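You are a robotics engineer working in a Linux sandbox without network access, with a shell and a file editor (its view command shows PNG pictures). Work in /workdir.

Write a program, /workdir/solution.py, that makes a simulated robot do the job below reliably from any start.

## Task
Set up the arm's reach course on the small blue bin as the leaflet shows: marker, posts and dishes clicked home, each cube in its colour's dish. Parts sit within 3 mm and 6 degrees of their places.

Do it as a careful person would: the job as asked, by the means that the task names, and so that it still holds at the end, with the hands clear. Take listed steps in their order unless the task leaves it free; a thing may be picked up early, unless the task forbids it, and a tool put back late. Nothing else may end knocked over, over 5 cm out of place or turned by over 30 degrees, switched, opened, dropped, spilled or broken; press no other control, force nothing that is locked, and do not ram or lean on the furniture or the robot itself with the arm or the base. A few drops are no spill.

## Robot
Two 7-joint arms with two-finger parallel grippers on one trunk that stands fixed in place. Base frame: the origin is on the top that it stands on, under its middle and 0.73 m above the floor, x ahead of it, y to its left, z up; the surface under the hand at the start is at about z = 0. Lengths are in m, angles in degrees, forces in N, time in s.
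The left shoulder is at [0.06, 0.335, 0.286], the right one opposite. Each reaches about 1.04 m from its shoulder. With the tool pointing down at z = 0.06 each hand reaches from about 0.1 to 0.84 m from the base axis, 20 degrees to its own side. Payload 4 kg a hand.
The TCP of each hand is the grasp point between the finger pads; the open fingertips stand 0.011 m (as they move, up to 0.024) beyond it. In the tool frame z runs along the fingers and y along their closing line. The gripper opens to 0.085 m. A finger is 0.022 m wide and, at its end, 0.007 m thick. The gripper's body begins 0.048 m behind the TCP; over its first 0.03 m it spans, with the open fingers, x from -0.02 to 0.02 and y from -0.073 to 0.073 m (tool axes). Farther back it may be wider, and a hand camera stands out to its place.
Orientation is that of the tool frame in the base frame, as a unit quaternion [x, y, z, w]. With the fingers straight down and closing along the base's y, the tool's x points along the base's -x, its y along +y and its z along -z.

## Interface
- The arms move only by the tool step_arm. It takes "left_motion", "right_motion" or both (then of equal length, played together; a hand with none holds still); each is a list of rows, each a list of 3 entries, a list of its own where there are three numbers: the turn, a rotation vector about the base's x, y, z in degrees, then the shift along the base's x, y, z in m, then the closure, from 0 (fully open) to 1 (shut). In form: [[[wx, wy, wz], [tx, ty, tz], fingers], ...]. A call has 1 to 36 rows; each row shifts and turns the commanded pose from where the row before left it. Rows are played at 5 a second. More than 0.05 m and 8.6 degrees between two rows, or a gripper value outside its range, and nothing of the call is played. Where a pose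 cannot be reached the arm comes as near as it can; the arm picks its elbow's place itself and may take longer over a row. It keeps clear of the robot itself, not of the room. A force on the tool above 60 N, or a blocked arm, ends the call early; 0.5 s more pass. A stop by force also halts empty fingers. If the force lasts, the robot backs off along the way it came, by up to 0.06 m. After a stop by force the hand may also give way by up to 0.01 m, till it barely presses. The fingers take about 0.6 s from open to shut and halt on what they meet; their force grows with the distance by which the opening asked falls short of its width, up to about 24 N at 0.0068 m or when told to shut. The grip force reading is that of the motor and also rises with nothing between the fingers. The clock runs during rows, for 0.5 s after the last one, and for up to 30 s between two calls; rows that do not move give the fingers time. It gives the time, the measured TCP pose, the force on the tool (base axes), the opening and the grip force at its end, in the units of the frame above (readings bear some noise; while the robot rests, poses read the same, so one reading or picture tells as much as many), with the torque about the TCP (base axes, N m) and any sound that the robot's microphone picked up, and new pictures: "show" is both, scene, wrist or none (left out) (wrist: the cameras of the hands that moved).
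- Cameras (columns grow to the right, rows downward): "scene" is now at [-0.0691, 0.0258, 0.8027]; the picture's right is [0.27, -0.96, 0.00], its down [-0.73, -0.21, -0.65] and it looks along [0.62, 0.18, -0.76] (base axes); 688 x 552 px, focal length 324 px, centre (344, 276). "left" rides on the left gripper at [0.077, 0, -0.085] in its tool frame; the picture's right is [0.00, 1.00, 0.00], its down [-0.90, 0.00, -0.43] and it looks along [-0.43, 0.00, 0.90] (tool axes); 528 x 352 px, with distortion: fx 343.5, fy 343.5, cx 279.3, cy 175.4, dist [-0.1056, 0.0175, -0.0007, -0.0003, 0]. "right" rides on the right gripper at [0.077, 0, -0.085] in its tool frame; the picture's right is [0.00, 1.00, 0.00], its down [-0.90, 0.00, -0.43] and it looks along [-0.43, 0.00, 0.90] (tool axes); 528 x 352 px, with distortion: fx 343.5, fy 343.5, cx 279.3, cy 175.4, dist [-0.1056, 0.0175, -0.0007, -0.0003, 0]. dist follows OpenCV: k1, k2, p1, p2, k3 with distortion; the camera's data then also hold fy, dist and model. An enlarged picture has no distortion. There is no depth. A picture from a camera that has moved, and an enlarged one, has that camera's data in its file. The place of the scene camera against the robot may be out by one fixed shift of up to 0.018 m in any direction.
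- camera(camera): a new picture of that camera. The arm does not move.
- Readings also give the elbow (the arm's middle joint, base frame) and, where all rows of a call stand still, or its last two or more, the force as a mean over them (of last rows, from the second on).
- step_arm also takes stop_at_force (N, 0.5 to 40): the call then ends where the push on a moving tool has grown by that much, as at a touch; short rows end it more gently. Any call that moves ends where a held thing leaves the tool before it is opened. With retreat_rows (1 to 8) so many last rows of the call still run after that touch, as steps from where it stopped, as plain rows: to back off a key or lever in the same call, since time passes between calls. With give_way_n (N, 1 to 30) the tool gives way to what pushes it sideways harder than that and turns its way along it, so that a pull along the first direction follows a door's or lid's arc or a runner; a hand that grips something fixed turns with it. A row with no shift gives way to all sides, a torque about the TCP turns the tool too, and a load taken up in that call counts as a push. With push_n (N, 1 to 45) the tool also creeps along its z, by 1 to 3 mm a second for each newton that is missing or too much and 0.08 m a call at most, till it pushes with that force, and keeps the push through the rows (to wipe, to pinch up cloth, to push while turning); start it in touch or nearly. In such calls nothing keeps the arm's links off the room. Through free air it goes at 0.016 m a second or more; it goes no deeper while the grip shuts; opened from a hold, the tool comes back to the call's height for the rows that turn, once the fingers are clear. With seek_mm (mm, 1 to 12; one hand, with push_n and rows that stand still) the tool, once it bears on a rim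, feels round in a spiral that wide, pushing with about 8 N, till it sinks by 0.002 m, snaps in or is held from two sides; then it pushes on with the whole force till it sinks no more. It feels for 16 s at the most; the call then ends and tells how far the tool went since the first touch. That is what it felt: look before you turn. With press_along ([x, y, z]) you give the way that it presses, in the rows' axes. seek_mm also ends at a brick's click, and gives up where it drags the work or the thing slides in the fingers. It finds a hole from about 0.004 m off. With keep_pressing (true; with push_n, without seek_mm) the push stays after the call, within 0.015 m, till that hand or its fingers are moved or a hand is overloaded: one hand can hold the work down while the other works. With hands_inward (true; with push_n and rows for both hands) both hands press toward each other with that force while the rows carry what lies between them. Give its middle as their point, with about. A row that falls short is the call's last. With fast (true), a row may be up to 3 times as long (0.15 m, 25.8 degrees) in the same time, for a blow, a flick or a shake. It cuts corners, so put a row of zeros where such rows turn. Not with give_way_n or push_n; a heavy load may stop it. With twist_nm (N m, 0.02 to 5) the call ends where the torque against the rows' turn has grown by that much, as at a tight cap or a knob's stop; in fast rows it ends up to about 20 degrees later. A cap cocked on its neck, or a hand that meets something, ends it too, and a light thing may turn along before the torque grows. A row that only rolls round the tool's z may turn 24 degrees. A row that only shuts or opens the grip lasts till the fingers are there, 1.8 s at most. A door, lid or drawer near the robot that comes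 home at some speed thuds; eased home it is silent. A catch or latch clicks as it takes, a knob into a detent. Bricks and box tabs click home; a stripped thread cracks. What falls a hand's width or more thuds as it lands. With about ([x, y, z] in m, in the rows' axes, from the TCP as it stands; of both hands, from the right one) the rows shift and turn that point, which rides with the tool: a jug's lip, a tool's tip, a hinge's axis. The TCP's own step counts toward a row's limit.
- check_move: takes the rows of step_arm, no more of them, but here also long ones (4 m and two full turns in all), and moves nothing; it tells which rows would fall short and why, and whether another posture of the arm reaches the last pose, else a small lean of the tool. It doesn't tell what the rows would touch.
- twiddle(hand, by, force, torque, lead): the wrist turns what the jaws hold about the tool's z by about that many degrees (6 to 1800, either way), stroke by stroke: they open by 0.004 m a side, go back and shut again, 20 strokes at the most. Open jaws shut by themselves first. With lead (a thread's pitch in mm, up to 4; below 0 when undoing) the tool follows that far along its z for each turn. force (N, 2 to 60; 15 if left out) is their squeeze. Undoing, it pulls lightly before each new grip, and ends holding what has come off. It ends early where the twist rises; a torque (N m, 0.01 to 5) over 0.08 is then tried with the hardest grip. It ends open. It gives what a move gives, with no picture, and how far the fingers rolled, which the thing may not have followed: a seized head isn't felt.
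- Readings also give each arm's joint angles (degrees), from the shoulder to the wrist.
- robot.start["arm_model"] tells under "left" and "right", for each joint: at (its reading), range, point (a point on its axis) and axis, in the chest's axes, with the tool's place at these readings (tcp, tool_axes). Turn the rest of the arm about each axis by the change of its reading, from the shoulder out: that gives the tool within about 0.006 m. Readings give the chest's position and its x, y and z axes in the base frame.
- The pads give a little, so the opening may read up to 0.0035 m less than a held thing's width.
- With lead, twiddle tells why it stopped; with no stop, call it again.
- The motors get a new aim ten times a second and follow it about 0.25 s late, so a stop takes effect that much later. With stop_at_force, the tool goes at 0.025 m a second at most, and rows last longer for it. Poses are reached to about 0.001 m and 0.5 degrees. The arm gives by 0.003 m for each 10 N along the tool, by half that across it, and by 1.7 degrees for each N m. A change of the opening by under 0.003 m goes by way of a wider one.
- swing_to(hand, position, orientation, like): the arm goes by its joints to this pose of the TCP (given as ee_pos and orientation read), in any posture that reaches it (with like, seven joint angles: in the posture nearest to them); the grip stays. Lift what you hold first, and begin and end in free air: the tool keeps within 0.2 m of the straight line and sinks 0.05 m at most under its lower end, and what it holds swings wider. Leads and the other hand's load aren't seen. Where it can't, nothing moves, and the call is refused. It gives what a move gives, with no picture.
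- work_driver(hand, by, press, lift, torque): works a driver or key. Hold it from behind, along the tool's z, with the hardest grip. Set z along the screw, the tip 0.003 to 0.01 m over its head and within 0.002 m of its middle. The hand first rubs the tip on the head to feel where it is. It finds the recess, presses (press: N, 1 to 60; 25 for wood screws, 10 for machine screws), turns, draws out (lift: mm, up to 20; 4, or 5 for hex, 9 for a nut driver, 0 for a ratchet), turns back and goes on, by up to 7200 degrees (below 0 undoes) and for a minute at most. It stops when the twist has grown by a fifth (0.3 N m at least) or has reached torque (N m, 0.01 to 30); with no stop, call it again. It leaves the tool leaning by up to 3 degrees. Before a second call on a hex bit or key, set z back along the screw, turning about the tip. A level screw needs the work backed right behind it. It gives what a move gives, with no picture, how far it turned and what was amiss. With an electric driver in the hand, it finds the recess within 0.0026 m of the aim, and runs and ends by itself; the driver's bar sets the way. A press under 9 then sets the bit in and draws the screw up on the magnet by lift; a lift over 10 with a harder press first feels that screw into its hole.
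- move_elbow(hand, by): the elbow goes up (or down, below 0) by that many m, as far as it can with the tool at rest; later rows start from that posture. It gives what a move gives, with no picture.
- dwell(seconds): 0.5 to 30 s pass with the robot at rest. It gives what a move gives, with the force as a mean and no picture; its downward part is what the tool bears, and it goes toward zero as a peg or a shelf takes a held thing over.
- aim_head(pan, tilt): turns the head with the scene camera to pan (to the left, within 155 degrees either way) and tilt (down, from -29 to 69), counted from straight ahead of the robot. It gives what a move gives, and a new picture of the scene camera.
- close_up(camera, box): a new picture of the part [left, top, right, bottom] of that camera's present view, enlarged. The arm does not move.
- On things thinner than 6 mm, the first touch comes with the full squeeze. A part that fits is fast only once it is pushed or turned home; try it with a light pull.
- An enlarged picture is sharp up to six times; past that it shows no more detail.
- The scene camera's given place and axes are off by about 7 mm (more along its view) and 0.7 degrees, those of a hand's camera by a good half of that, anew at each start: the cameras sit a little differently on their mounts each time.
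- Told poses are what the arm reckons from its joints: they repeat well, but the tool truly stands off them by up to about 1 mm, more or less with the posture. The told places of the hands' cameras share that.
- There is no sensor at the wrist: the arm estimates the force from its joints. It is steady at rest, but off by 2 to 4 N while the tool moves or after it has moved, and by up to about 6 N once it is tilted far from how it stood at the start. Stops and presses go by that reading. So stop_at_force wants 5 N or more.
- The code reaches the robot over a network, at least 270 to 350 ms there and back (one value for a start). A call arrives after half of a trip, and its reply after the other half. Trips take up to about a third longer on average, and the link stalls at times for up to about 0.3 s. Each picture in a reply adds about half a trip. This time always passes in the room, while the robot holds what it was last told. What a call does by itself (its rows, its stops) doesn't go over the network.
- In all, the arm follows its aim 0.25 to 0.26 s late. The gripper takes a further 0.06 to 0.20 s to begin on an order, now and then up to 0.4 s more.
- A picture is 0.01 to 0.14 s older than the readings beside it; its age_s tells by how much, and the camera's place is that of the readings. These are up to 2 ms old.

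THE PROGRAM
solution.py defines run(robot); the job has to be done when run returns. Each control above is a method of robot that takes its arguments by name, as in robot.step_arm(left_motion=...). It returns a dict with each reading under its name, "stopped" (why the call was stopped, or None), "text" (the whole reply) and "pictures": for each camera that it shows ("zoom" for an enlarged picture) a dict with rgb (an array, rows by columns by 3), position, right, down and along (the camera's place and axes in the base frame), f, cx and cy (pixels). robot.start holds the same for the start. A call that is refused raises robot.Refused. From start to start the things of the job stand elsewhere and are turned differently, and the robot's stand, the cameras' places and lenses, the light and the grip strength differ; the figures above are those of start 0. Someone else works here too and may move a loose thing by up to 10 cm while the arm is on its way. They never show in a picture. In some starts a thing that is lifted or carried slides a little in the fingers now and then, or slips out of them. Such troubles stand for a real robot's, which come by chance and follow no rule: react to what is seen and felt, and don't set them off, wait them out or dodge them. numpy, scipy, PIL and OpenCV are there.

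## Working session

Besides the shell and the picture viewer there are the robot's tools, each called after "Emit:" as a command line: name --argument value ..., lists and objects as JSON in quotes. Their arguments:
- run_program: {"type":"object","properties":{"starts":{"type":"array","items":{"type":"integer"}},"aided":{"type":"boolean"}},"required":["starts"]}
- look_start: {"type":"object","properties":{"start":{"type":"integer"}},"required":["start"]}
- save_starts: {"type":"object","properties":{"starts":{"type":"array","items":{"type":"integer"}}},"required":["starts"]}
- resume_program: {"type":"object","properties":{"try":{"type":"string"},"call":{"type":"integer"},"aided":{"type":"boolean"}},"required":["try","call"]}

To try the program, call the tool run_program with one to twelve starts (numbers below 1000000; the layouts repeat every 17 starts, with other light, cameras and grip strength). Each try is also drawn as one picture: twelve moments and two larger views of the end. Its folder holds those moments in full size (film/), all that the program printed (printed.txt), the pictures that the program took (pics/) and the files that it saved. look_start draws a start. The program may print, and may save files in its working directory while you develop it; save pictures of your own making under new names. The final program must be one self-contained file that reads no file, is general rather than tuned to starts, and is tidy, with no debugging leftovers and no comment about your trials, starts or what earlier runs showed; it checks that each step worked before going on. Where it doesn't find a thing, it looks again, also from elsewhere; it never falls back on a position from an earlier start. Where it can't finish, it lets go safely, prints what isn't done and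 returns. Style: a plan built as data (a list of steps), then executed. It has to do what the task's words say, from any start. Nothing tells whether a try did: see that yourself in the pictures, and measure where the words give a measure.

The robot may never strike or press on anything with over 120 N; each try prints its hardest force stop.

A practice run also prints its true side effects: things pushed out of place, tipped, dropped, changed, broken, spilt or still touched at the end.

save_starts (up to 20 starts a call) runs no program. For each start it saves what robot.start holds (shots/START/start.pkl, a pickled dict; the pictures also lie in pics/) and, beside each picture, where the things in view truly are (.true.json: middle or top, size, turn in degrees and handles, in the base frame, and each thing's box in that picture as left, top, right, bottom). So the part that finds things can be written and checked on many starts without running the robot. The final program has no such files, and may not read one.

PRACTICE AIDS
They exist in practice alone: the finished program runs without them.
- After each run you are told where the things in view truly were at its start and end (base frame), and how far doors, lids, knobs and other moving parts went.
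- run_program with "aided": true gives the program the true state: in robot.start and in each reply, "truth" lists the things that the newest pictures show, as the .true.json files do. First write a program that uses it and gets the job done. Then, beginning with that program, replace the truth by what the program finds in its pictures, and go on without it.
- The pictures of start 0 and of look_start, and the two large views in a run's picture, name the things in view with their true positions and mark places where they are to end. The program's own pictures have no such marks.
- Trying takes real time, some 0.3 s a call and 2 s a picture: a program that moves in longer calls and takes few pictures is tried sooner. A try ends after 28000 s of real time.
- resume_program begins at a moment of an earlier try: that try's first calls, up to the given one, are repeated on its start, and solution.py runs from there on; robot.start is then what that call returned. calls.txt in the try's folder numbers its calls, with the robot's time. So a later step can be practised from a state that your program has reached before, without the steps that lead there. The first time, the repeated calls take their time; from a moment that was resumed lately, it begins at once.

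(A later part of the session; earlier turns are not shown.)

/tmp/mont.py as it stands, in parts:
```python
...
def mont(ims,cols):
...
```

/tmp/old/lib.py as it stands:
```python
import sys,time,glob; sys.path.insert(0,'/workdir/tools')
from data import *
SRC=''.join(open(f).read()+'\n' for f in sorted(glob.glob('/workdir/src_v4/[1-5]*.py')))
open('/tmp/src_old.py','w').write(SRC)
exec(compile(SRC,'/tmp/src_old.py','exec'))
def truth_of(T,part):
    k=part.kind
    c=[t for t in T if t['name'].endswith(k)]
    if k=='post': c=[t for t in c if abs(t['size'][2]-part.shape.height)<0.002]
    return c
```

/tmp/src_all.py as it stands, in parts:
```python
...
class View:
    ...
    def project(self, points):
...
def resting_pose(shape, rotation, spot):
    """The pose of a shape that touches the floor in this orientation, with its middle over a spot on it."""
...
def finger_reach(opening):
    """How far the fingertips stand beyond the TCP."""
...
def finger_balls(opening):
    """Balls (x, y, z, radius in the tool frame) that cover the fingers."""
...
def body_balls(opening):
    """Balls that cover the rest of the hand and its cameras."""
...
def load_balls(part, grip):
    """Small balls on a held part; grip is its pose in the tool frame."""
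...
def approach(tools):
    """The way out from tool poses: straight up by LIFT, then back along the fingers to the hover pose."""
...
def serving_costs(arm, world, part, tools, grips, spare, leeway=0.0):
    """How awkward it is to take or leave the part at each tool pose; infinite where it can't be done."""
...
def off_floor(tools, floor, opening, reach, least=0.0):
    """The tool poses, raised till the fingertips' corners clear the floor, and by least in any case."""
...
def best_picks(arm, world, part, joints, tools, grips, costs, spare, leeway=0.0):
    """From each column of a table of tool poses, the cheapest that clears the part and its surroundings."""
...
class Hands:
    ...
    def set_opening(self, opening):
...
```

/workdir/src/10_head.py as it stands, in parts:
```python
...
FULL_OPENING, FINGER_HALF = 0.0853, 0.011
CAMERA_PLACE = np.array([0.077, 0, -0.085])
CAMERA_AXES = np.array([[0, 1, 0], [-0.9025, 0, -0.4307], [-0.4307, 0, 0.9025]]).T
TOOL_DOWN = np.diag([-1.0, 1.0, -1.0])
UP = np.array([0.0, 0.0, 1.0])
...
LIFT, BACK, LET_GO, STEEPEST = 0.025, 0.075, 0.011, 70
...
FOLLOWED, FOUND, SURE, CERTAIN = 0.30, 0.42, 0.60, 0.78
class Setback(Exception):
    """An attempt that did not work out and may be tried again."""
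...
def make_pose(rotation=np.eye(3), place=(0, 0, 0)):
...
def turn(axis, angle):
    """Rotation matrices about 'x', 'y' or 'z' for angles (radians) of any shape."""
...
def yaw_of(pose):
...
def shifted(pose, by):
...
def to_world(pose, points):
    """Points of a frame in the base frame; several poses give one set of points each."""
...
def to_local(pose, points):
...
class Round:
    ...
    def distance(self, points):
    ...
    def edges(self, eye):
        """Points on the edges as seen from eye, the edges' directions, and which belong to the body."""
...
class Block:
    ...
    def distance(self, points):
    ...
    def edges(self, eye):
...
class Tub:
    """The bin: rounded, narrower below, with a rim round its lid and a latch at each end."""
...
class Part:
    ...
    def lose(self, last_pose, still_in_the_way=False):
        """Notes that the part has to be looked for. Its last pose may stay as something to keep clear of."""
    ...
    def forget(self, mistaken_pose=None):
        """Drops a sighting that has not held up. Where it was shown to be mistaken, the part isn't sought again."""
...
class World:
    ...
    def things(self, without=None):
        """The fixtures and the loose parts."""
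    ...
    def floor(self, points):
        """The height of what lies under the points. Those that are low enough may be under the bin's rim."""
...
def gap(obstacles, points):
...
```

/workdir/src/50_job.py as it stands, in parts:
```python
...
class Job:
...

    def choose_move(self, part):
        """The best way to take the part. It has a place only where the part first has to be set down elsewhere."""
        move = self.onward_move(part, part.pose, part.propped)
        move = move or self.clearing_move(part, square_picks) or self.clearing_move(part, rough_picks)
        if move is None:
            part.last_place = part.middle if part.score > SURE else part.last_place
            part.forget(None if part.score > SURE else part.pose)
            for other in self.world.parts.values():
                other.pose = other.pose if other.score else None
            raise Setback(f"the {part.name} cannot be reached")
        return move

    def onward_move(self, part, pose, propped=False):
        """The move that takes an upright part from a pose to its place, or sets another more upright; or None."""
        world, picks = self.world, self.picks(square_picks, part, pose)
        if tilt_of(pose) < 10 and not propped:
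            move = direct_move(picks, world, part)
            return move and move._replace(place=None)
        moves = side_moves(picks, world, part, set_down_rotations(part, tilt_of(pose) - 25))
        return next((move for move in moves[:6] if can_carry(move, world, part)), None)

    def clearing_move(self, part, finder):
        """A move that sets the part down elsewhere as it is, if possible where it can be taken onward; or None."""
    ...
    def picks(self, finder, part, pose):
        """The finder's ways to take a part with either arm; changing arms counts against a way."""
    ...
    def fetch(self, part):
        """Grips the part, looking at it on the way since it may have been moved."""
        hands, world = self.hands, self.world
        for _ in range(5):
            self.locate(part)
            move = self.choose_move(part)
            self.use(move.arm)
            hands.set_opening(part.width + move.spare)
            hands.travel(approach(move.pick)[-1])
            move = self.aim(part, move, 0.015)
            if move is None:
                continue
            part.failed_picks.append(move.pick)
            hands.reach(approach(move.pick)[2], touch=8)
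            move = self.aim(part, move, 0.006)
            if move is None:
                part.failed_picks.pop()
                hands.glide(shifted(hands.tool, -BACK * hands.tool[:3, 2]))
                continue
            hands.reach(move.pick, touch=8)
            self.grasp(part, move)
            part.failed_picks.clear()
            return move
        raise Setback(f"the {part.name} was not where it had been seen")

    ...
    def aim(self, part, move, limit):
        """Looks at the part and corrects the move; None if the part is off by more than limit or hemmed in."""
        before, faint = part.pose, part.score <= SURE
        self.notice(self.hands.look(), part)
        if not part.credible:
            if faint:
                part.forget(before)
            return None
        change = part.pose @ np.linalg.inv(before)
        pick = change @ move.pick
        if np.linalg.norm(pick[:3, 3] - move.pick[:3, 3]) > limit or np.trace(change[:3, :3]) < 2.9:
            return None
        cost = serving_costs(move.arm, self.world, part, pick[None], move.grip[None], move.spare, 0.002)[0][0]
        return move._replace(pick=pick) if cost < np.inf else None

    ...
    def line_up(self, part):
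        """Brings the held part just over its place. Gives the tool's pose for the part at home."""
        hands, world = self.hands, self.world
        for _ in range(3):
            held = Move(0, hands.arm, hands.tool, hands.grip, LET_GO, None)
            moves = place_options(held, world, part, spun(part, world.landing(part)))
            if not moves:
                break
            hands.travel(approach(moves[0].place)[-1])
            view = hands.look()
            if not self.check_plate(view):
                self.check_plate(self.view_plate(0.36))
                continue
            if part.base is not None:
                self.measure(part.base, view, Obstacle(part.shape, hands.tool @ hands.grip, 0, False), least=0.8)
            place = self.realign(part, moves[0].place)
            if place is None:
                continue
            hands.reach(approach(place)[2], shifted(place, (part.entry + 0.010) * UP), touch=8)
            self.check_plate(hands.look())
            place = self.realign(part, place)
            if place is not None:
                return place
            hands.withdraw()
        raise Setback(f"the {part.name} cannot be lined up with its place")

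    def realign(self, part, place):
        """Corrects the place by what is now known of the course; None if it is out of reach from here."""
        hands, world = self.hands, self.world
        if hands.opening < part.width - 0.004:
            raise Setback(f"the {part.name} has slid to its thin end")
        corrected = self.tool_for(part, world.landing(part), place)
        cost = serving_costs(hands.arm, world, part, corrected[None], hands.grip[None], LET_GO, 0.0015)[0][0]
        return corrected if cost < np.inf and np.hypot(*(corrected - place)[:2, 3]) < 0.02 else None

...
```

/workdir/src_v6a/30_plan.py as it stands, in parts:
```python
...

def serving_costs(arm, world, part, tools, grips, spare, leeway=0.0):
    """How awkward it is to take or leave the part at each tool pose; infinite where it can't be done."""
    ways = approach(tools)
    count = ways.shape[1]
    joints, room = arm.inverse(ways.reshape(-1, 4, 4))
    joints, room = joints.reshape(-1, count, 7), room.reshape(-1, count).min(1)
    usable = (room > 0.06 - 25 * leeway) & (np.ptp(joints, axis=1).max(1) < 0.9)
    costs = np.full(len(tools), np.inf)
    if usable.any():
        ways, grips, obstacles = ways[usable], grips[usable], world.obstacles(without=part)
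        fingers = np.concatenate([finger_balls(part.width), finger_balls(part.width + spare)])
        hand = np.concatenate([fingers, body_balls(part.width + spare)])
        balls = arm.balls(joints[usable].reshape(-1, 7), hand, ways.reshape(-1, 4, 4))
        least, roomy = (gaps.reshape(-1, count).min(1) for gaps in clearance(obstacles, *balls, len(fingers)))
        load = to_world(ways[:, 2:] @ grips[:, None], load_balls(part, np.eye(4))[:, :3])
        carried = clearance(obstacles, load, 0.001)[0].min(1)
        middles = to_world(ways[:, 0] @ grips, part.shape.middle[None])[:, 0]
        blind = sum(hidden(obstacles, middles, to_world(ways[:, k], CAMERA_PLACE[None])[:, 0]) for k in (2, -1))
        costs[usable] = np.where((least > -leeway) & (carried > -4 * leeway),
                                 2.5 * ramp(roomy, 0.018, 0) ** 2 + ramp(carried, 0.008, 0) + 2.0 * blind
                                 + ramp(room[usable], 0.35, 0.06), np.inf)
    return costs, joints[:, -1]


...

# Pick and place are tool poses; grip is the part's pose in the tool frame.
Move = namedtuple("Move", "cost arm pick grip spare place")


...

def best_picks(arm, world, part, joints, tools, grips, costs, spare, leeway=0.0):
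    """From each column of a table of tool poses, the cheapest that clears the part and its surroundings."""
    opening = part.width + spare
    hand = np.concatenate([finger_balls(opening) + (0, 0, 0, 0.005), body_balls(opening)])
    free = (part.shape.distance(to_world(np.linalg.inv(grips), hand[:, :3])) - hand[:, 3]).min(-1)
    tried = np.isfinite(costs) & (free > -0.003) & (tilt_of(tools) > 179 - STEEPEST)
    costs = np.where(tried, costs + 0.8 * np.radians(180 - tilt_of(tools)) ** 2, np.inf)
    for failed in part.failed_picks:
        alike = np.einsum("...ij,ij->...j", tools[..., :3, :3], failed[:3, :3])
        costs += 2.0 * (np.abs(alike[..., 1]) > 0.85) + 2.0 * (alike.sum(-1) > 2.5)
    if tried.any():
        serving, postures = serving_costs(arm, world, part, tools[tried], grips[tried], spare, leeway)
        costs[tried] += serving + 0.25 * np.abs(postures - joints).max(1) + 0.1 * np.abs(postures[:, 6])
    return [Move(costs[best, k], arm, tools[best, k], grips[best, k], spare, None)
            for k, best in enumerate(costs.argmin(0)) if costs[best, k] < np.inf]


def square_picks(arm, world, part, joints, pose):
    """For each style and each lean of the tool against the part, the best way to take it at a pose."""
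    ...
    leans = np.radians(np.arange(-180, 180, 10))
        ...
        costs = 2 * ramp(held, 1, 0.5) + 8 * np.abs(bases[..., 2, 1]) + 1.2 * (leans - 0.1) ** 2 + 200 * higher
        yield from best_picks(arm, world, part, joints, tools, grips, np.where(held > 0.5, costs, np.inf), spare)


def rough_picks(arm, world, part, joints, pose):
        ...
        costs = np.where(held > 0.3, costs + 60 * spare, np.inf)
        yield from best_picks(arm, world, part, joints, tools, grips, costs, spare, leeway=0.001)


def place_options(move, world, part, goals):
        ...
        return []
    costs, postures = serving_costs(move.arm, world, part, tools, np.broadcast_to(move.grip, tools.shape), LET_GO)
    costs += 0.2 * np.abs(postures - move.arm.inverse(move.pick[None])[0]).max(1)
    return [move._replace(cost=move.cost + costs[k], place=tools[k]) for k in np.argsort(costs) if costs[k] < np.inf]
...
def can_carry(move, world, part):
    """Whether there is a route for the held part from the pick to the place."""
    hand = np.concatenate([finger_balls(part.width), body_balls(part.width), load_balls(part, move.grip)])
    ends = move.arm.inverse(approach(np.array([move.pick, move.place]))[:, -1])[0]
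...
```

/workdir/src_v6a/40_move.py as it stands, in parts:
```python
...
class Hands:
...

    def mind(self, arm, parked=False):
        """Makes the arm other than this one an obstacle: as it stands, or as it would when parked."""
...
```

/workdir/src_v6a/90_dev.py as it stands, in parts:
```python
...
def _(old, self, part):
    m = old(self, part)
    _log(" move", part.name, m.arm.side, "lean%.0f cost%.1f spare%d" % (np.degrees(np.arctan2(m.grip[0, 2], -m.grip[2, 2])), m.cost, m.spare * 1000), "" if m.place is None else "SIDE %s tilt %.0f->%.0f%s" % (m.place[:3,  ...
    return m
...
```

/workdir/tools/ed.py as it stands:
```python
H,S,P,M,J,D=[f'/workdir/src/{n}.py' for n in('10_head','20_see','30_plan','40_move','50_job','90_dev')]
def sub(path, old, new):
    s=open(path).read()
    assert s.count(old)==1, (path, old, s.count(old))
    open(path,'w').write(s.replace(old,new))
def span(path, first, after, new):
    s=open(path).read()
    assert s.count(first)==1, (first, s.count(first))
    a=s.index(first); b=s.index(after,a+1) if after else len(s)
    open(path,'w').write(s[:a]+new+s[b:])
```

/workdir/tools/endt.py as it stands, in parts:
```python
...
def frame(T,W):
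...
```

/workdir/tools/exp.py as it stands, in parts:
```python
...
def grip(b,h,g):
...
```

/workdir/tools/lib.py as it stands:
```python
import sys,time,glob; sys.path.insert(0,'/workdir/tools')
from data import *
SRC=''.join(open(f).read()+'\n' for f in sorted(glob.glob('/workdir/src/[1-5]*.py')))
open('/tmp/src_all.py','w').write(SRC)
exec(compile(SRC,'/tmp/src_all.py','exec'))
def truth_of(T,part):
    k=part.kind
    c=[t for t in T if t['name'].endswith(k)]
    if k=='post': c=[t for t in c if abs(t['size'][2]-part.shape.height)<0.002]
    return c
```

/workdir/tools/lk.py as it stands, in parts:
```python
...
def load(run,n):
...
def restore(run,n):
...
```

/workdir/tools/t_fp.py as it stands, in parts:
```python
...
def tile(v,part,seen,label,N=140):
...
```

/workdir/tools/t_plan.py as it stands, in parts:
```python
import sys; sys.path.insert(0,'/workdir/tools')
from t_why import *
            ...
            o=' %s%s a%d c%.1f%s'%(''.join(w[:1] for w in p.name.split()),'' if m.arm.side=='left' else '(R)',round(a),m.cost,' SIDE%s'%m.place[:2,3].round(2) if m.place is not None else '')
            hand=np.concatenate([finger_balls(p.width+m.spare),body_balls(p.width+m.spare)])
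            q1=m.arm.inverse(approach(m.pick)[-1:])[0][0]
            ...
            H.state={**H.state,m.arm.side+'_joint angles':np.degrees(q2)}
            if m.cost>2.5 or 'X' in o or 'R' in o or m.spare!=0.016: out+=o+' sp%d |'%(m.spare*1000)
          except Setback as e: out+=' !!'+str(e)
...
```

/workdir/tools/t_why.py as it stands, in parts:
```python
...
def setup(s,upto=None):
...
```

```bash
cd /workdir; cat > /tmp/e4.py <<'EOF'
import sys; sys.path.insert(0,'/workdir/tools')
from ed import *
span(J,'    def choose_move(self, part):','    def onward_move(','''    def choose_move(self, part):
        """The best way to take the part. It has a place only where the part first has to be set down elsewhere."""
        move = self.onward_move(part, part.pose, part.propped)
        for finder in (square_picks, end_picks, rough_picks):
            move = move or self.clearing_move(part, finder)
        if move is not None:
            return move
        for other in self.world.parts.values():
            if other.score == 0:
                other.forget()
        if part.score > SURE:
            part.lose(part.pose, still_in_the_way=True)
        else:
            part.forget(part.pose)
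        raise Setback(f"the {part.name} cannot be reached")

''')
# jaws
span(P,'def serving_costs(','    ways = approach(tools)','''def serving_costs(arm, world, part, tools, grips, jaws, leeway=0.0):
    """How awkward it is to take or leave the part at each tool pose; infinite where it can't be done."""
''')
sub(P,'''        fingers = np.concatenate([finger_balls(part.width), finger_balls(part.width + spare)])
        hand = np.concatenate([fingers, body_balls(part.width + spare)])
''','''        fingers = np.concatenate([finger_balls(jaws.shut), finger_balls(jaws.open)])
        hand = np.concatenate([fingers, body_balls(jaws.open)])
''')
sub(P,'''# Pick and place are tool poses; grip is the part's pose in the tool frame.
Move = namedtuple("Move", "cost arm pick grip spare place")
''','''# Pick and place are tool poses; grip is the part's pose in the tool frame. Jaws tells the fingers' opening
# on the part and on the way to it.
Move = namedtuple("Move", "cost arm pick grip jaws place")
Jaws = namedtuple("Jaws", "shut open")


def jaws_for(width, spare=LET_GO):
    return Jaws(width, min(width + spare, FULL_OPENING))
''')
sub(P,'''def best_picks(arm, world, part, joints, tools, grips, costs, spare, leeway=0.0):
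    """From each column of a table of tool poses, the cheapest that clears the part and its surroundings."""
    opening = part.width + spare
    hand = np.concatenate([finger_balls(opening) + (0, 0, 0, 0.005), body_balls(opening)])
''','''def best_picks(arm, world, part, joints, tools, grips, costs, jaws, leeway=0.0):
    """From each column of a table of tool poses, the cheapest that clears the part and its surroundings."""
    hand = np.concatenate([finger_balls(jaws.open) + (0, 0, 0, 0.005 - 1000 * leeway ** 2), body_balls(jaws.open)])
''')
sub(P,'tools[tried], grips[tried], spare, leeway)','tools[tried], grips[tried], jaws, leeway)')
sub(P,'grips[best, k], spare, None)','grips[best, k], jaws, None)')
sub(P,'''        yield from best_picks(arm, world, part, joints, tools, grips, np.where(held > 0.5, costs, np.inf), spare)
''','''        costs = np.where(held > 0.5, costs, np.inf)
        yield from best_picks(arm, world, part, joints, tools, grips, costs, jaws_for(part.width, spare))


def end_picks(arm, world, part, joints, pose):
    """Ways to take a lying post from end to end, which need no room at its sides."""
    if part.kind != "post" or abs(pose[2, 2]) > 0.2:
        return
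    shape = part.shape
    whole = shape.height < FULL_OPENING - 0.006
    low, high, depth = (0, shape.height, 0.005) if whole else (shape.low, shape.high, -0.0052)
    jaws, middle = jaws_for(high - low, 0.016 if whole else 0.007), to_world(pose, (low + high) / 2 * UP)
    leans, offsets = np.meshgrid(np.radians(np.arange(-60, 61, 5)), np.linspace(-0.007, 0.007, 5))
    yaws = np.arctan2(pose[1, 2], pose[0, 2]) + np.radians([90, -90])
    rotations = turn("z", yaws)[:, None, None] @ TOOL_DOWN @ turn("y", leans)
    places = middle + offsets[..., None] * rotations[..., 0] + (depth - finger_reach(jaws.shut)) * rotations[..., 2]
    tools = off_floor(make_pose(rotations, places), world.floor(middle), jaws.shut, finger_reach(jaws.shut))
    tools = tools.reshape(-1, leans.shape[1], 4, 4)
    costs = np.tile(100 * np.abs(offsets), (2, 1))
    yield from best_picks(arm, world, part, joints, tools, np.linalg.inv(tools) @ pose, costs, jaws, leeway=0.002)
''')
sub(P,'costs, spare, leeway=0.001)','costs, jaws_for(part.width, spare), leeway=0.001)')
sub(P,'''    costs, postures = serving_costs(move.arm, world, part, tools, np.broadcast_to(move.grip, tools.shape), LET_GO)
''','''    grips = np.broadcast_to(move.grip, tools.shape)
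    costs, postures = serving_costs(move.arm, world, part, tools, grips, jaws_for(move.jaws.shut))
''')
sub(P,'np.concatenate([finger_balls(part.width), body_balls(part.width), load_balls(part, move.grip)])','np.concatenate([finger_balls(move.jaws.shut), body_balls(move.jaws.shut), load_balls(part, move.grip)])')
sub(J,'hands.set_opening(part.width + move.spare)','hands.set_opening(move.jaws.open)')
sub(J,'move.grip[None], move.spare, 0.002)','move.grip[None], move.jaws, 0.002)')
s=open(J).read().replace('Move(0, hands.arm, hands.tool, hands.grip, LET_GO, None)','hands.present_move()'); 
s=s.replace('hands.grip[None], LET_GO, 0.0015)[0][0]','hands.grip[None], jaws_for(part.width), 0.0015)[0][0]'); open(J,'w').write(s)
sub(M,'''    def mind(self, arm''','''    def present_move(self):
        """The grip on what is held, as a move that still lacks a place."""
        return Move(0, self.arm, self.tool, self.grip, jaws_for(max(self.held.width, self.opening)), None)

    def mind(self, arm''')
sub(D,'m.cost, m.spare * 1000)','m.cost, (m.jaws.open - part.width) * 1000)')
s=open('/workdir/tools/t_plan.py').read().replace('p.width+m.spare','m.jaws.open').replace('m.spare!=0.016','abs(m.jaws.open-m.jaws.shut-0.016)>1e-6').replace('m.spare*1000','(m.jaws.open-m.jaws.shut)*1000'); open('/workdir/tools/t_plan.py','w').write(s)
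EOF
python3 /tmp/e4.py; grep -n "present_move" -A3 src/50_job.py
cat > tools/t_alley.py <<'EOF'
"""t_alley.py layouts names : which finder gets a post out from beside the bin"""
import sys; sys.path.insert(0,'/workdir/tools')
from t_why import *
rng=np.random.default_rng(0)
for s in eval(sys.argv[1]):
  for name in sys.argv[2].split(','):
    J,k=setup(s,name+' post'); W=J.world; H=J.hands; p=W.parts[name+' post']
    W.table_spots += [*to_world(W.plate, [(x * 0.08, y * 0.14, 0) for x in (-1, 1) for y in (-1, 1)]), *(arm.shoulder for arm in H.arms)]
    side=np.sign(to_local(W.plate,W.holder.pose[:3,3])[0]); out=[]; t0=time.time()
    for x in (0.102,0.112,0.125,0.14):
      o=''
      for y in (-0.11,-0.04,0.04,0.11):
        c=to_world(W.plate,[side*x,y,0]); c[2]=0
        pose=resting_pose(p.shape,W.plate[:3,:3]@turn('z',np.radians(90+180*rng.integers(2)+rng.normal(0,(x-0.1)*400)))@turn('y',np.pi/2),c)
        if gap(W.things(without=p),to_world(pose,p.shape.edges(UP)[0])).min()<-0.001: o+='-'; continue
        p.pose=pose; p.score=.9
        r='X'
        if J.onward_move(p,pose): r='o'
        else:
          for f in (square_picks,end_picks,rough_picks):
            m=J.clearing_move(p,f)
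            if m: r=f.__name__[0]; break
          if r=='X' and J.picks(end_picks,p,pose): r='x'
        o+=r
      out.append(o)
    print(s,name,round(to_local(W.plate,W.holder.pose[:3,3])[0],3),' '.join(out),'%.0fs'%(time.time()-t0),flush=True)
EOF
export OMP_NUM_THREADS=1; (python3 tools/t_alley.py "[5,9,0]" yellow,green,orange,pink > /tmp/a1.txt 2>&1 &  python3 tools/t_alley.py "[2,4,13]" yellow,green,orange,pink > /tmp/a2.txt 2>&1; wait); cat /tmp/a1.txt /tmp/a2.txt
```

```text
369:            held = hands.present_move()
370-            moves = place_options(held, world, part, spun(part, world.landing(part)))
371-            if not moves:
372-                break
--
497:            held = hands.present_move()
498-            self.set_down(part, (side_moves([held], self.world, part, set_down_rotations(part)) + [self.way_back])[0])
499-        elif hands.tool[2, 3] < 0.25:
500-            hands.set_opening(hands.opening + LET_GO)
Traceback (most recent call last):
  File "/workdir/tools/t_alley.py", line 9, in <module>
    side=np.sign(to_local(W.plate,W.holder.pose[:3,3])[0]); out=[]; t0=time.time()
                                  ~~~~~~~~~~~~~^^^^^^
TypeError: 'NoneType' object is not subscriptable
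Traceback (most recent call last):
  File "/workdir/tools/t_alley.py", line 9, in <module>
    side=np.sign(to_local(W.plate,W.holder.pose[:3,3])[0]); out=[]; t0=time.time()
                                  ~~~~~~~~~~~~~^^^^^^
TypeError: 'NoneType' object is not subscriptable
```

```bash
cd /workdir; export OMP_NUM_THREADS=1; python3 - <<'EOF'
import sys; sys.path.insert(0,'/workdir/tools')
from t_why import *
for s in range(17):
    J,k=setup(s); W=J.world
    print(s,W.plate[:2,3].round(2),round(np.degrees(yaw_of(W.plate))),None if W.holder.pose is None else (to_local(W.plate,W.holder.pose[:3,3])[:2].round(3),round(np.degrees(yaw_of(W.holder.pose)-yaw_of(W.plate)))%180),[p.name[0] for p in W.parts.values() if p.kind=='post' and p.pose is not None])
EOF
```

```text
0 [0.59 0.23] 45 (array([-0.182,  0.067]), 175) ['y', 'g', 'o', 'p']
1 [0.59 0.23] 45 (array([-0.175, -0.044]), 1) ['y', 'g', 'o', 'p']
2 [0.59 0.23] 45 None ['y', 'g', 'o', 'p']
3 [0.26 0.08] 90 None ['y', 'g', 'o', 'p']
4 [0.59 0.23] 45 None ['y', 'g', 'o', 'p']
5 [0.59 0.23] 45 None ['y', 'g', 'o', 'p']
6 [0.59 0.23] 45 (array([-0.2  , -0.002]), 177) ['y', 'g', 'o', 'p']
7 [0.52 0.3 ] 45 (array([-0.151,  0.013]), 0) ['y', 'g', 'o', 'p']
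8 [0.59 0.23] 45 (array([-0.258, -0.019]), 15) ['y', 'g', 'o', 'p']
9 [0.56 0.26] 45 (array([-0.181,  0.051]), 178) ['y', 'g', 'o', 'p']
10 [0.52 0.3 ] 45 (array([-0.181, -0.014]), 174) ['y', 'g', 'o', 'p']
11 [0.59 0.23] 45 (array([-0.182,  0.07 ]), 170) ['y', 'g', 'o', 'p']
12 [0.59 0.23] 45 (array([-0.159,  0.053]), 177) ['y', 'g', 'o', 'p']
13 [0.59 0.23] 45 (array([-0.204,  0.012]), 2) ['y', 'g', 'o', 'p']
14 [0.59 0.23] 45 (array([-0.177,  0.1  ]), 172) ['y', 'g', 'o', 'p']
15 [0.59 0.23] 45 (array([-0.209, -0.013]), 0) ['y', 'g', 'o', 'p']
16 [0.52 0.3 ] 45 (array([-0.162, -0.059]), 174) ['y', 'g', 'o', 'p']
```

```bash
cd /workdir; export OMP_NUM_THREADS=1; (python3 tools/t_alley.py "[9,0,6,16]" yellow,green,orange,pink > /tmp/a1.txt 2>&1 &  python3 tools/t_alley.py "[1,10,13,12]" yellow,green,orange,pink > /tmp/a2.txt 2>&1; wait); cat /tmp/a1.txt /tmp/a2.txt
```

```text
9 yellow -0.181 XXXX eere eerr eeXX 45s
9 green -0.181 XXXX eeXe eerr eeX- 39s
9 orange -0.181 eXXX eerr eerr rerr 46s
9 pink -0.181 eeee eeee eeee -ee- 17s
0 yellow -0.182 XXXX eeXX eerr orXr 50s
0 green -0.182 XXXX eere eerr serr 41s
0 orange -0.182 XXXX eeXr eerr oerX 49s
0 pink -0.182 eeee eeee eeee oee- 20s
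6 yellow -0.2 eXXX eeee eeee eree 34s
6 green -0.2 XXXX eeee eeee oeer 31s
6 orange -0.2 eXXX eeee eeee oree 28s
6 pink -0.2 eeee eeee eeee eeee 21s
16 yellow -0.162 XXXX XXXX rX-r ---r 51s
16 green -0.162 XXXX rXXX rX-- ---- 38s
16 orange -0.162 XXXX rXrr r--e ---- 36s
16 pink -0.162 eeXe eeee e--- ---- 14s
1 yellow -0.175 XXXX XXee rXee rXXe 50s
1 green -0.175 XXXX rXXe rree -X-e 43s
1 orange -0.175 XXXX rXee eXee -Xee 37s
1 pink -0.175 eeee eeee eeee -ree 23s
10 yellow -0.181 XXXX eXXr erre er-- 48s
10 green -0.181 XXXX eXXr errX sX-X 52s
10 orange -0.181 XXXX erre erre erre 50s
10 pink -0.181 eeee eeee eeee e-e- 20s
13 yellow -0.204 eXXX eeee eeee eeee 28s
13 green -0.204 XXXX eere eeee oees 30s
13 orange -0.204 eXXX eeee eeee oree 29s
13 pink -0.204 eeee eeee eeee eeee 21s
12 yellow -0.159 XXXX eeXX rr-- ---- 37s
12 green -0.159 XXXX eeXX eeX- ---- 31s
12 orange -0.159 XXXX eeXr e--- o--- 27s
12 pink -0.159 eeee eeee ee-- ---- 12s
```

```bash
cd /workdir; export OMP_NUM_THREADS=1; sed -i 's/^    side=np.sign/    for q in W.parts.values():\n        if q.kind=="post" and q is not p and len(sys.argv)>3: q.pose=W.goal(q); q.home=True\n    side=np.sign/' tools/t_alley.py; (python3 tools/t_alley.py "[9,0,6,16]" yellow,green,orange e > /tmp/a1.txt 2>&1 &  python3 tools/t_alley.py "[1,10,13,12]" yellow,green,orange e > /tmp/a2.txt 2>&1; wait); cat /tmp/a1.txt /tmp/a2.txt
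```

```text
9 yellow -0.181 XXXX eeee eeee eeee 30s
9 green -0.181 XXXX eeee eeee eer- 37s
9 orange -0.181 eXXX eeee eeee reer 38s
0 yellow -0.182 XXXX eeee eeee eeer 44s
0 green -0.182 XXXX eeee eeee oee- 31s
0 orange -0.182 XXXX eeee eeee seer 35s
6 yellow -0.2 XXXX eeee eeee oeee 33s
6 green -0.2 eXXX eeee eeee eeeo 29s
6 orange -0.2 eXXe eeee eeee eoee 25s
16 yellow -0.162 XXXX eere er-r ---o 33s
16 green -0.162 eXXX eree ee-r ---- 26s
16 orange -0.162 XXXX errr ee-- ---- 33s
1 yellow -0.175 XXXX eeee eeee reee 35s
1 green -0.175 XXXX eeee eeee -e-e 31s
1 orange -0.175 eXXX eeee eeee -ree 33s
10 yellow -0.181 XXXX eeee eeee eer- 38s
10 green -0.181 XXXX eeee eeee er-e 37s
10 orange -0.181 XXXX eeee eeee s--e 28s
13 yellow -0.204 XXXX eeee eeee oeee 32s
13 green -0.204 eXXX eeee eeee eeeo 30s
13 orange -0.204 eXXe eeee eeee eoee 23s
12 yellow -0.159 XXXX eeee eer- o--- 29s
12 green -0.159 eXXX eree eer- o--- 31s
12 orange -0.159 XXXe eeee ee-- ---- 21s
```

```bash
cd /workdir; export OMP_NUM_THREADS=1; python3 - <<'EOF'
import sys; sys.path.insert(0,'/workdir/tools')
from lk import *
for run in ('015_start39','015_start43','015_start36','015_start38','013_start31'):
    seen=set()
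    for f in sorted(glob.glob(f'/workdir/runs/{run}/look*.pkl')):
        d=pickle.load(open(f,'rb'))
        for t in d['truth'] or []:
            if t['centre'][2]<0.03 and any(t['name'].endswith(k) for k in('post','dish','cube','marker')):
                l=to_local(d['plate'],t['centre'])
                if abs(l[0])<0.135 and abs(l[1])<0.19:
                    key=(t['name'],tuple(np.round(t['centre'],2)))
                    if key not in seen:
                        seen.add(key); print(run,f[-7:-4],t['name'],t['size'],(l*1000).round(1)[:2],t['centre'][2],'tilt',t['tilt'],'yaw',round((t['yaw']-np.degrees(yaw_of(d['plate'])))%180,1))
            if 'bin' in t['name'] and t['name'] not in seen: seen.add(t['name']); print('   ',t['name'],t['size'],(to_local(d['plate'],t['centre'])*1000).round(1))
EOF
```

```text
    small bin lid [0.221, 0.351, 0.018] [ -2.1 -16.6 -14. ]
    small bin [0.214, 0.348, 0.126] [ -2.1 -16.6 -70. ]
015_start39 017 target post [0.015, 0.015, 0.05] [ -86.1 -145.2] 0.008 tilt 90 yaw 43.5
015_start39 065 target post [0.015, 0.015, 0.064] [-111.6   21.9] 0.008 tilt 90 yaw 146.5
015_start39 083 target post [0.015, 0.015, 0.05] [ -91.8 -150.1] 0.008 tilt 90 yaw 43.5
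    small bin lid [0.221, 0.351, 0.018] [-10.8  16.3 -14. ]
    small bin [0.214, 0.348, 0.126] [-10.8  16.3 -70. ]
015_start43 011 start marker [0.032, 0.032, 0.03] [-126.2 -170. ] 0.016 tilt 90 yaw 33.1
015_start43 057 target post [0.015, 0.015, 0.092] [-112.4   -1.8] 0.008 tilt 90 yaw 30.1
    small bin lid [0.221, 0.351, 0.018] [ 13.2   5.2 -14. ]
    small bin [0.214, 0.348, 0.126] [ 13.2   5.2 -70. ]
    small bin lid [0.221, 0.351, 0.018] [ -5.2  -5.5 -14. ]
    small bin [0.214, 0.348, 0.126] [ -5.2  -5.5 -70. ]
    small bin lid [0.221, 0.351, 0.018] [-17.2  -0.5 -14. ]
    small bin [0.214, 0.348, 0.126] [-17.2  -0.5 -70. ]
013_start31 029 target post [0.015, 0.015, 0.05] [-119.6 -180.5] 0.008 tilt 90 yaw 89.9
```

```bash
cd /workdir; export OMP_NUM_THREADS=1; python3 - <<'EOF'
import sys; sys.path.insert(0,'/workdir/tools')
from lk import *
ims=[]
for run,n,name in (('015_start39',66,'green post'),('015_start39',83,'yellow post'),('015_start39',17,'yellow post'),('015_start43',58,'pink post'),('015_start43',60,'pink post'),('015_start43',11,'start marker')):
    J,d=restore(run,n); W=J.world; p=W.parts[name]; v=d['view']
    if p.pose is not None: print(run,n,to_local(W.plate,p.middle).round(4),(p.pose[:3,2]@W.plate[:3,:3]).round(2))
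    im=cv2.resize(d['pic']['rgb'][...,::-1].copy(),None,fx=1.5,fy=1.5,interpolation=cv2.INTER_CUBIC)
    im=np.uint8(255*(im/255)**0.6)
    foot=shifted(W.plate,-UP*W.plate[2,3])
    x,y=np.meshgrid(np.arange(-.13,.13,.0005),np.arange(-.2,.2,.0005)); P=np.stack([x,y,0*x+0.001],-1).reshape(-1,3)
    P=P[np.abs(Tub.distance(P))<0.0002]
    for q in v.project(to_world(foot,P[::12])): cv2.circle(im,tuple(int(a) for a in q*1.5),1,(0,0,255),-1)
    ims.append(im)
cv2.imwrite('view/a.png',mont(ims,2))
EOF
```

```text
(no output)
```

View /workdir/view/a.png

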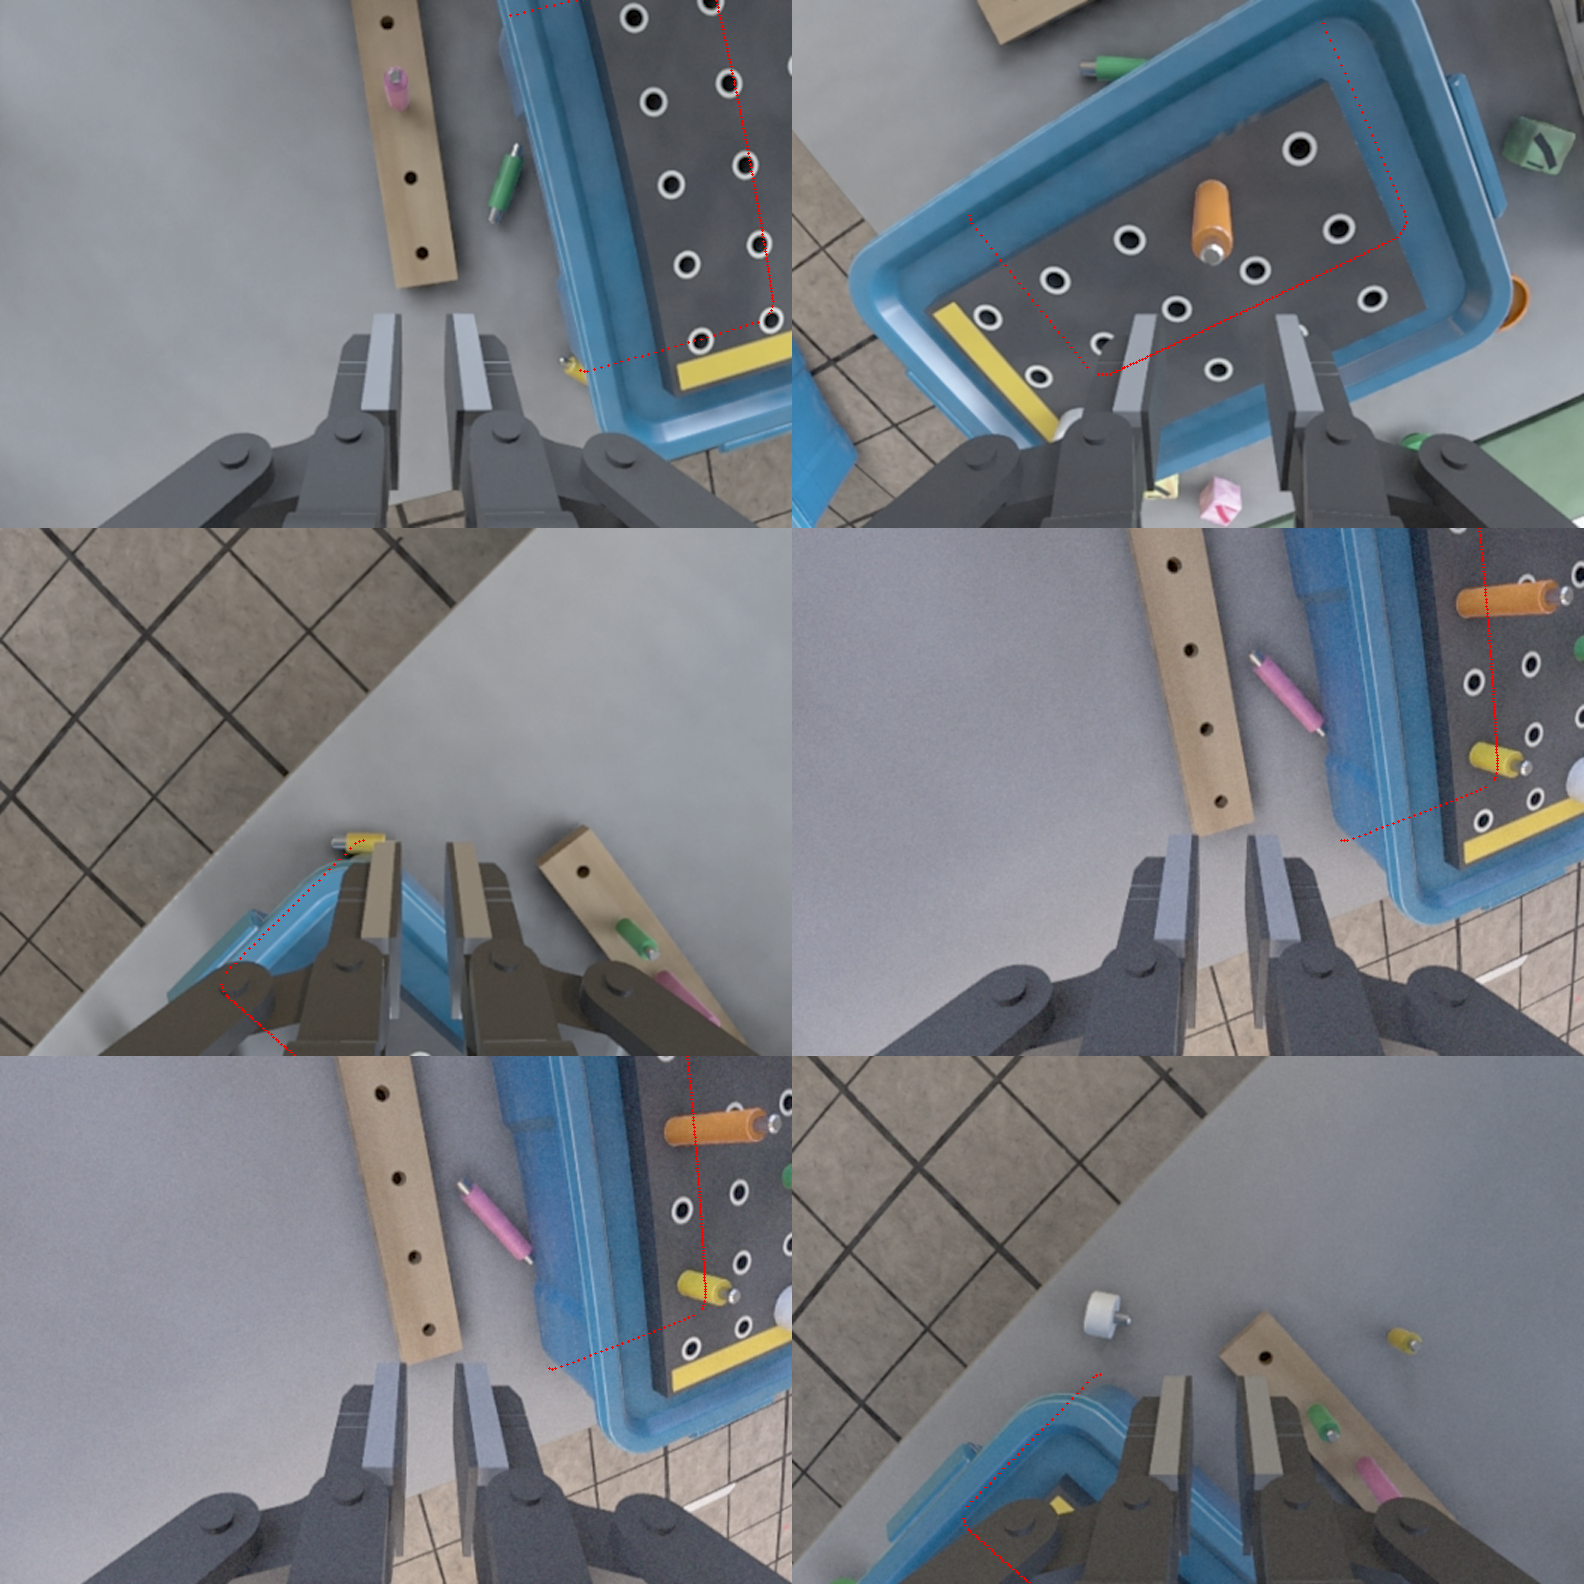

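```bash
cd /workdir; export OMP_NUM_THREADS=1; python3 - <<'EOF'
import sys; sys.path.insert(0,'/workdir/tools')
from lk import *
# find looks where the camera is low and well outside the rim, seeing the wall
c=[]
for run in ('015_start39','015_start43','015_start36','015_start38','014_start48','014_start71'):
    for f in sorted(glob.glob(f'/workdir/runs/{run}/look*.pkl'))[8:]:
        d=pickle.load(open(f,'rb')); n=int(f[-7:-4])
        cam=d['tool']@make_pose(CAMERA_AXES,CAMERA_PLACE); e=to_local(d['plate'],cam[:3,3])
        foot=shifted(d['plate'],-UP*d['plate'][2,3])
        pts=to_world(foot,np.array([[np.sign(e[0])*0.09,y,0] for y in np.linspace(-.13,.13,9)]+[[x,np.sign(e[1])*0.145,0] for x in np.linspace(-.07,.07,5)]))
        l=to_local(cam,pts); vis=(np.abs(l[:,0])<0.7*l[:,2])&(l[:,1]<0.1*l[:,2])&(l[:,1]>-0.5*l[:,2])
        k=vis[:9].sum()*(abs(e[0])>0.2)+vis[9:].sum()*(abs(e[1])>0.25)
        c.append((k/np.linalg.norm(e),run,n,e.round(2)))
c.sort(key=lambda r:-r[0]); ims=[]; used=[]
for k,run,n,e in c:
    if any(np.linalg.norm(e-u)<0.12 for u in used): continue
    used.append(e); print(run,n,e)
    J,d=restore(run,n); W=J.world; v=d['view']
    im=cv2.resize(d['pic']['rgb'][...,::-1].copy(),None,fx=1.5,fy=1.5,interpolation=cv2.INTER_CUBIC); im=np.uint8(255*(im/255)**0.6)
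    foot=shifted(W.plate,-UP*W.plate[2,3])
    x,y=np.meshgrid(np.arange(-.13,.13,.00025),np.arange(-.2,.2,.00025)); P=np.stack([x,y,0*x+0.001],-1).reshape(-1,3)
    P=P[np.abs(Tub.distance(P))<0.00015]; P=P[np.argsort(np.arctan2(P[:,1],P[:,0]))][::24]
    for q in v.project(to_world(foot,P)): cv2.circle(im,tuple(int(a) for a in (q+.5)*1.5),1,(0,0,255),-1)
    ims.append(im)
    if len(ims)==4: break
cv2.imwrite('view/a.png',mont(ims,2))
EOF
```

```text
015_start38 148 [0.26 0.03 0.07]
015_start38 22 [-0.28  0.01  0.06]
015_start43 104 [-0.25 -0.12 -0.02]
015_start38 16 [-0.21 -0.03  0.28]
```

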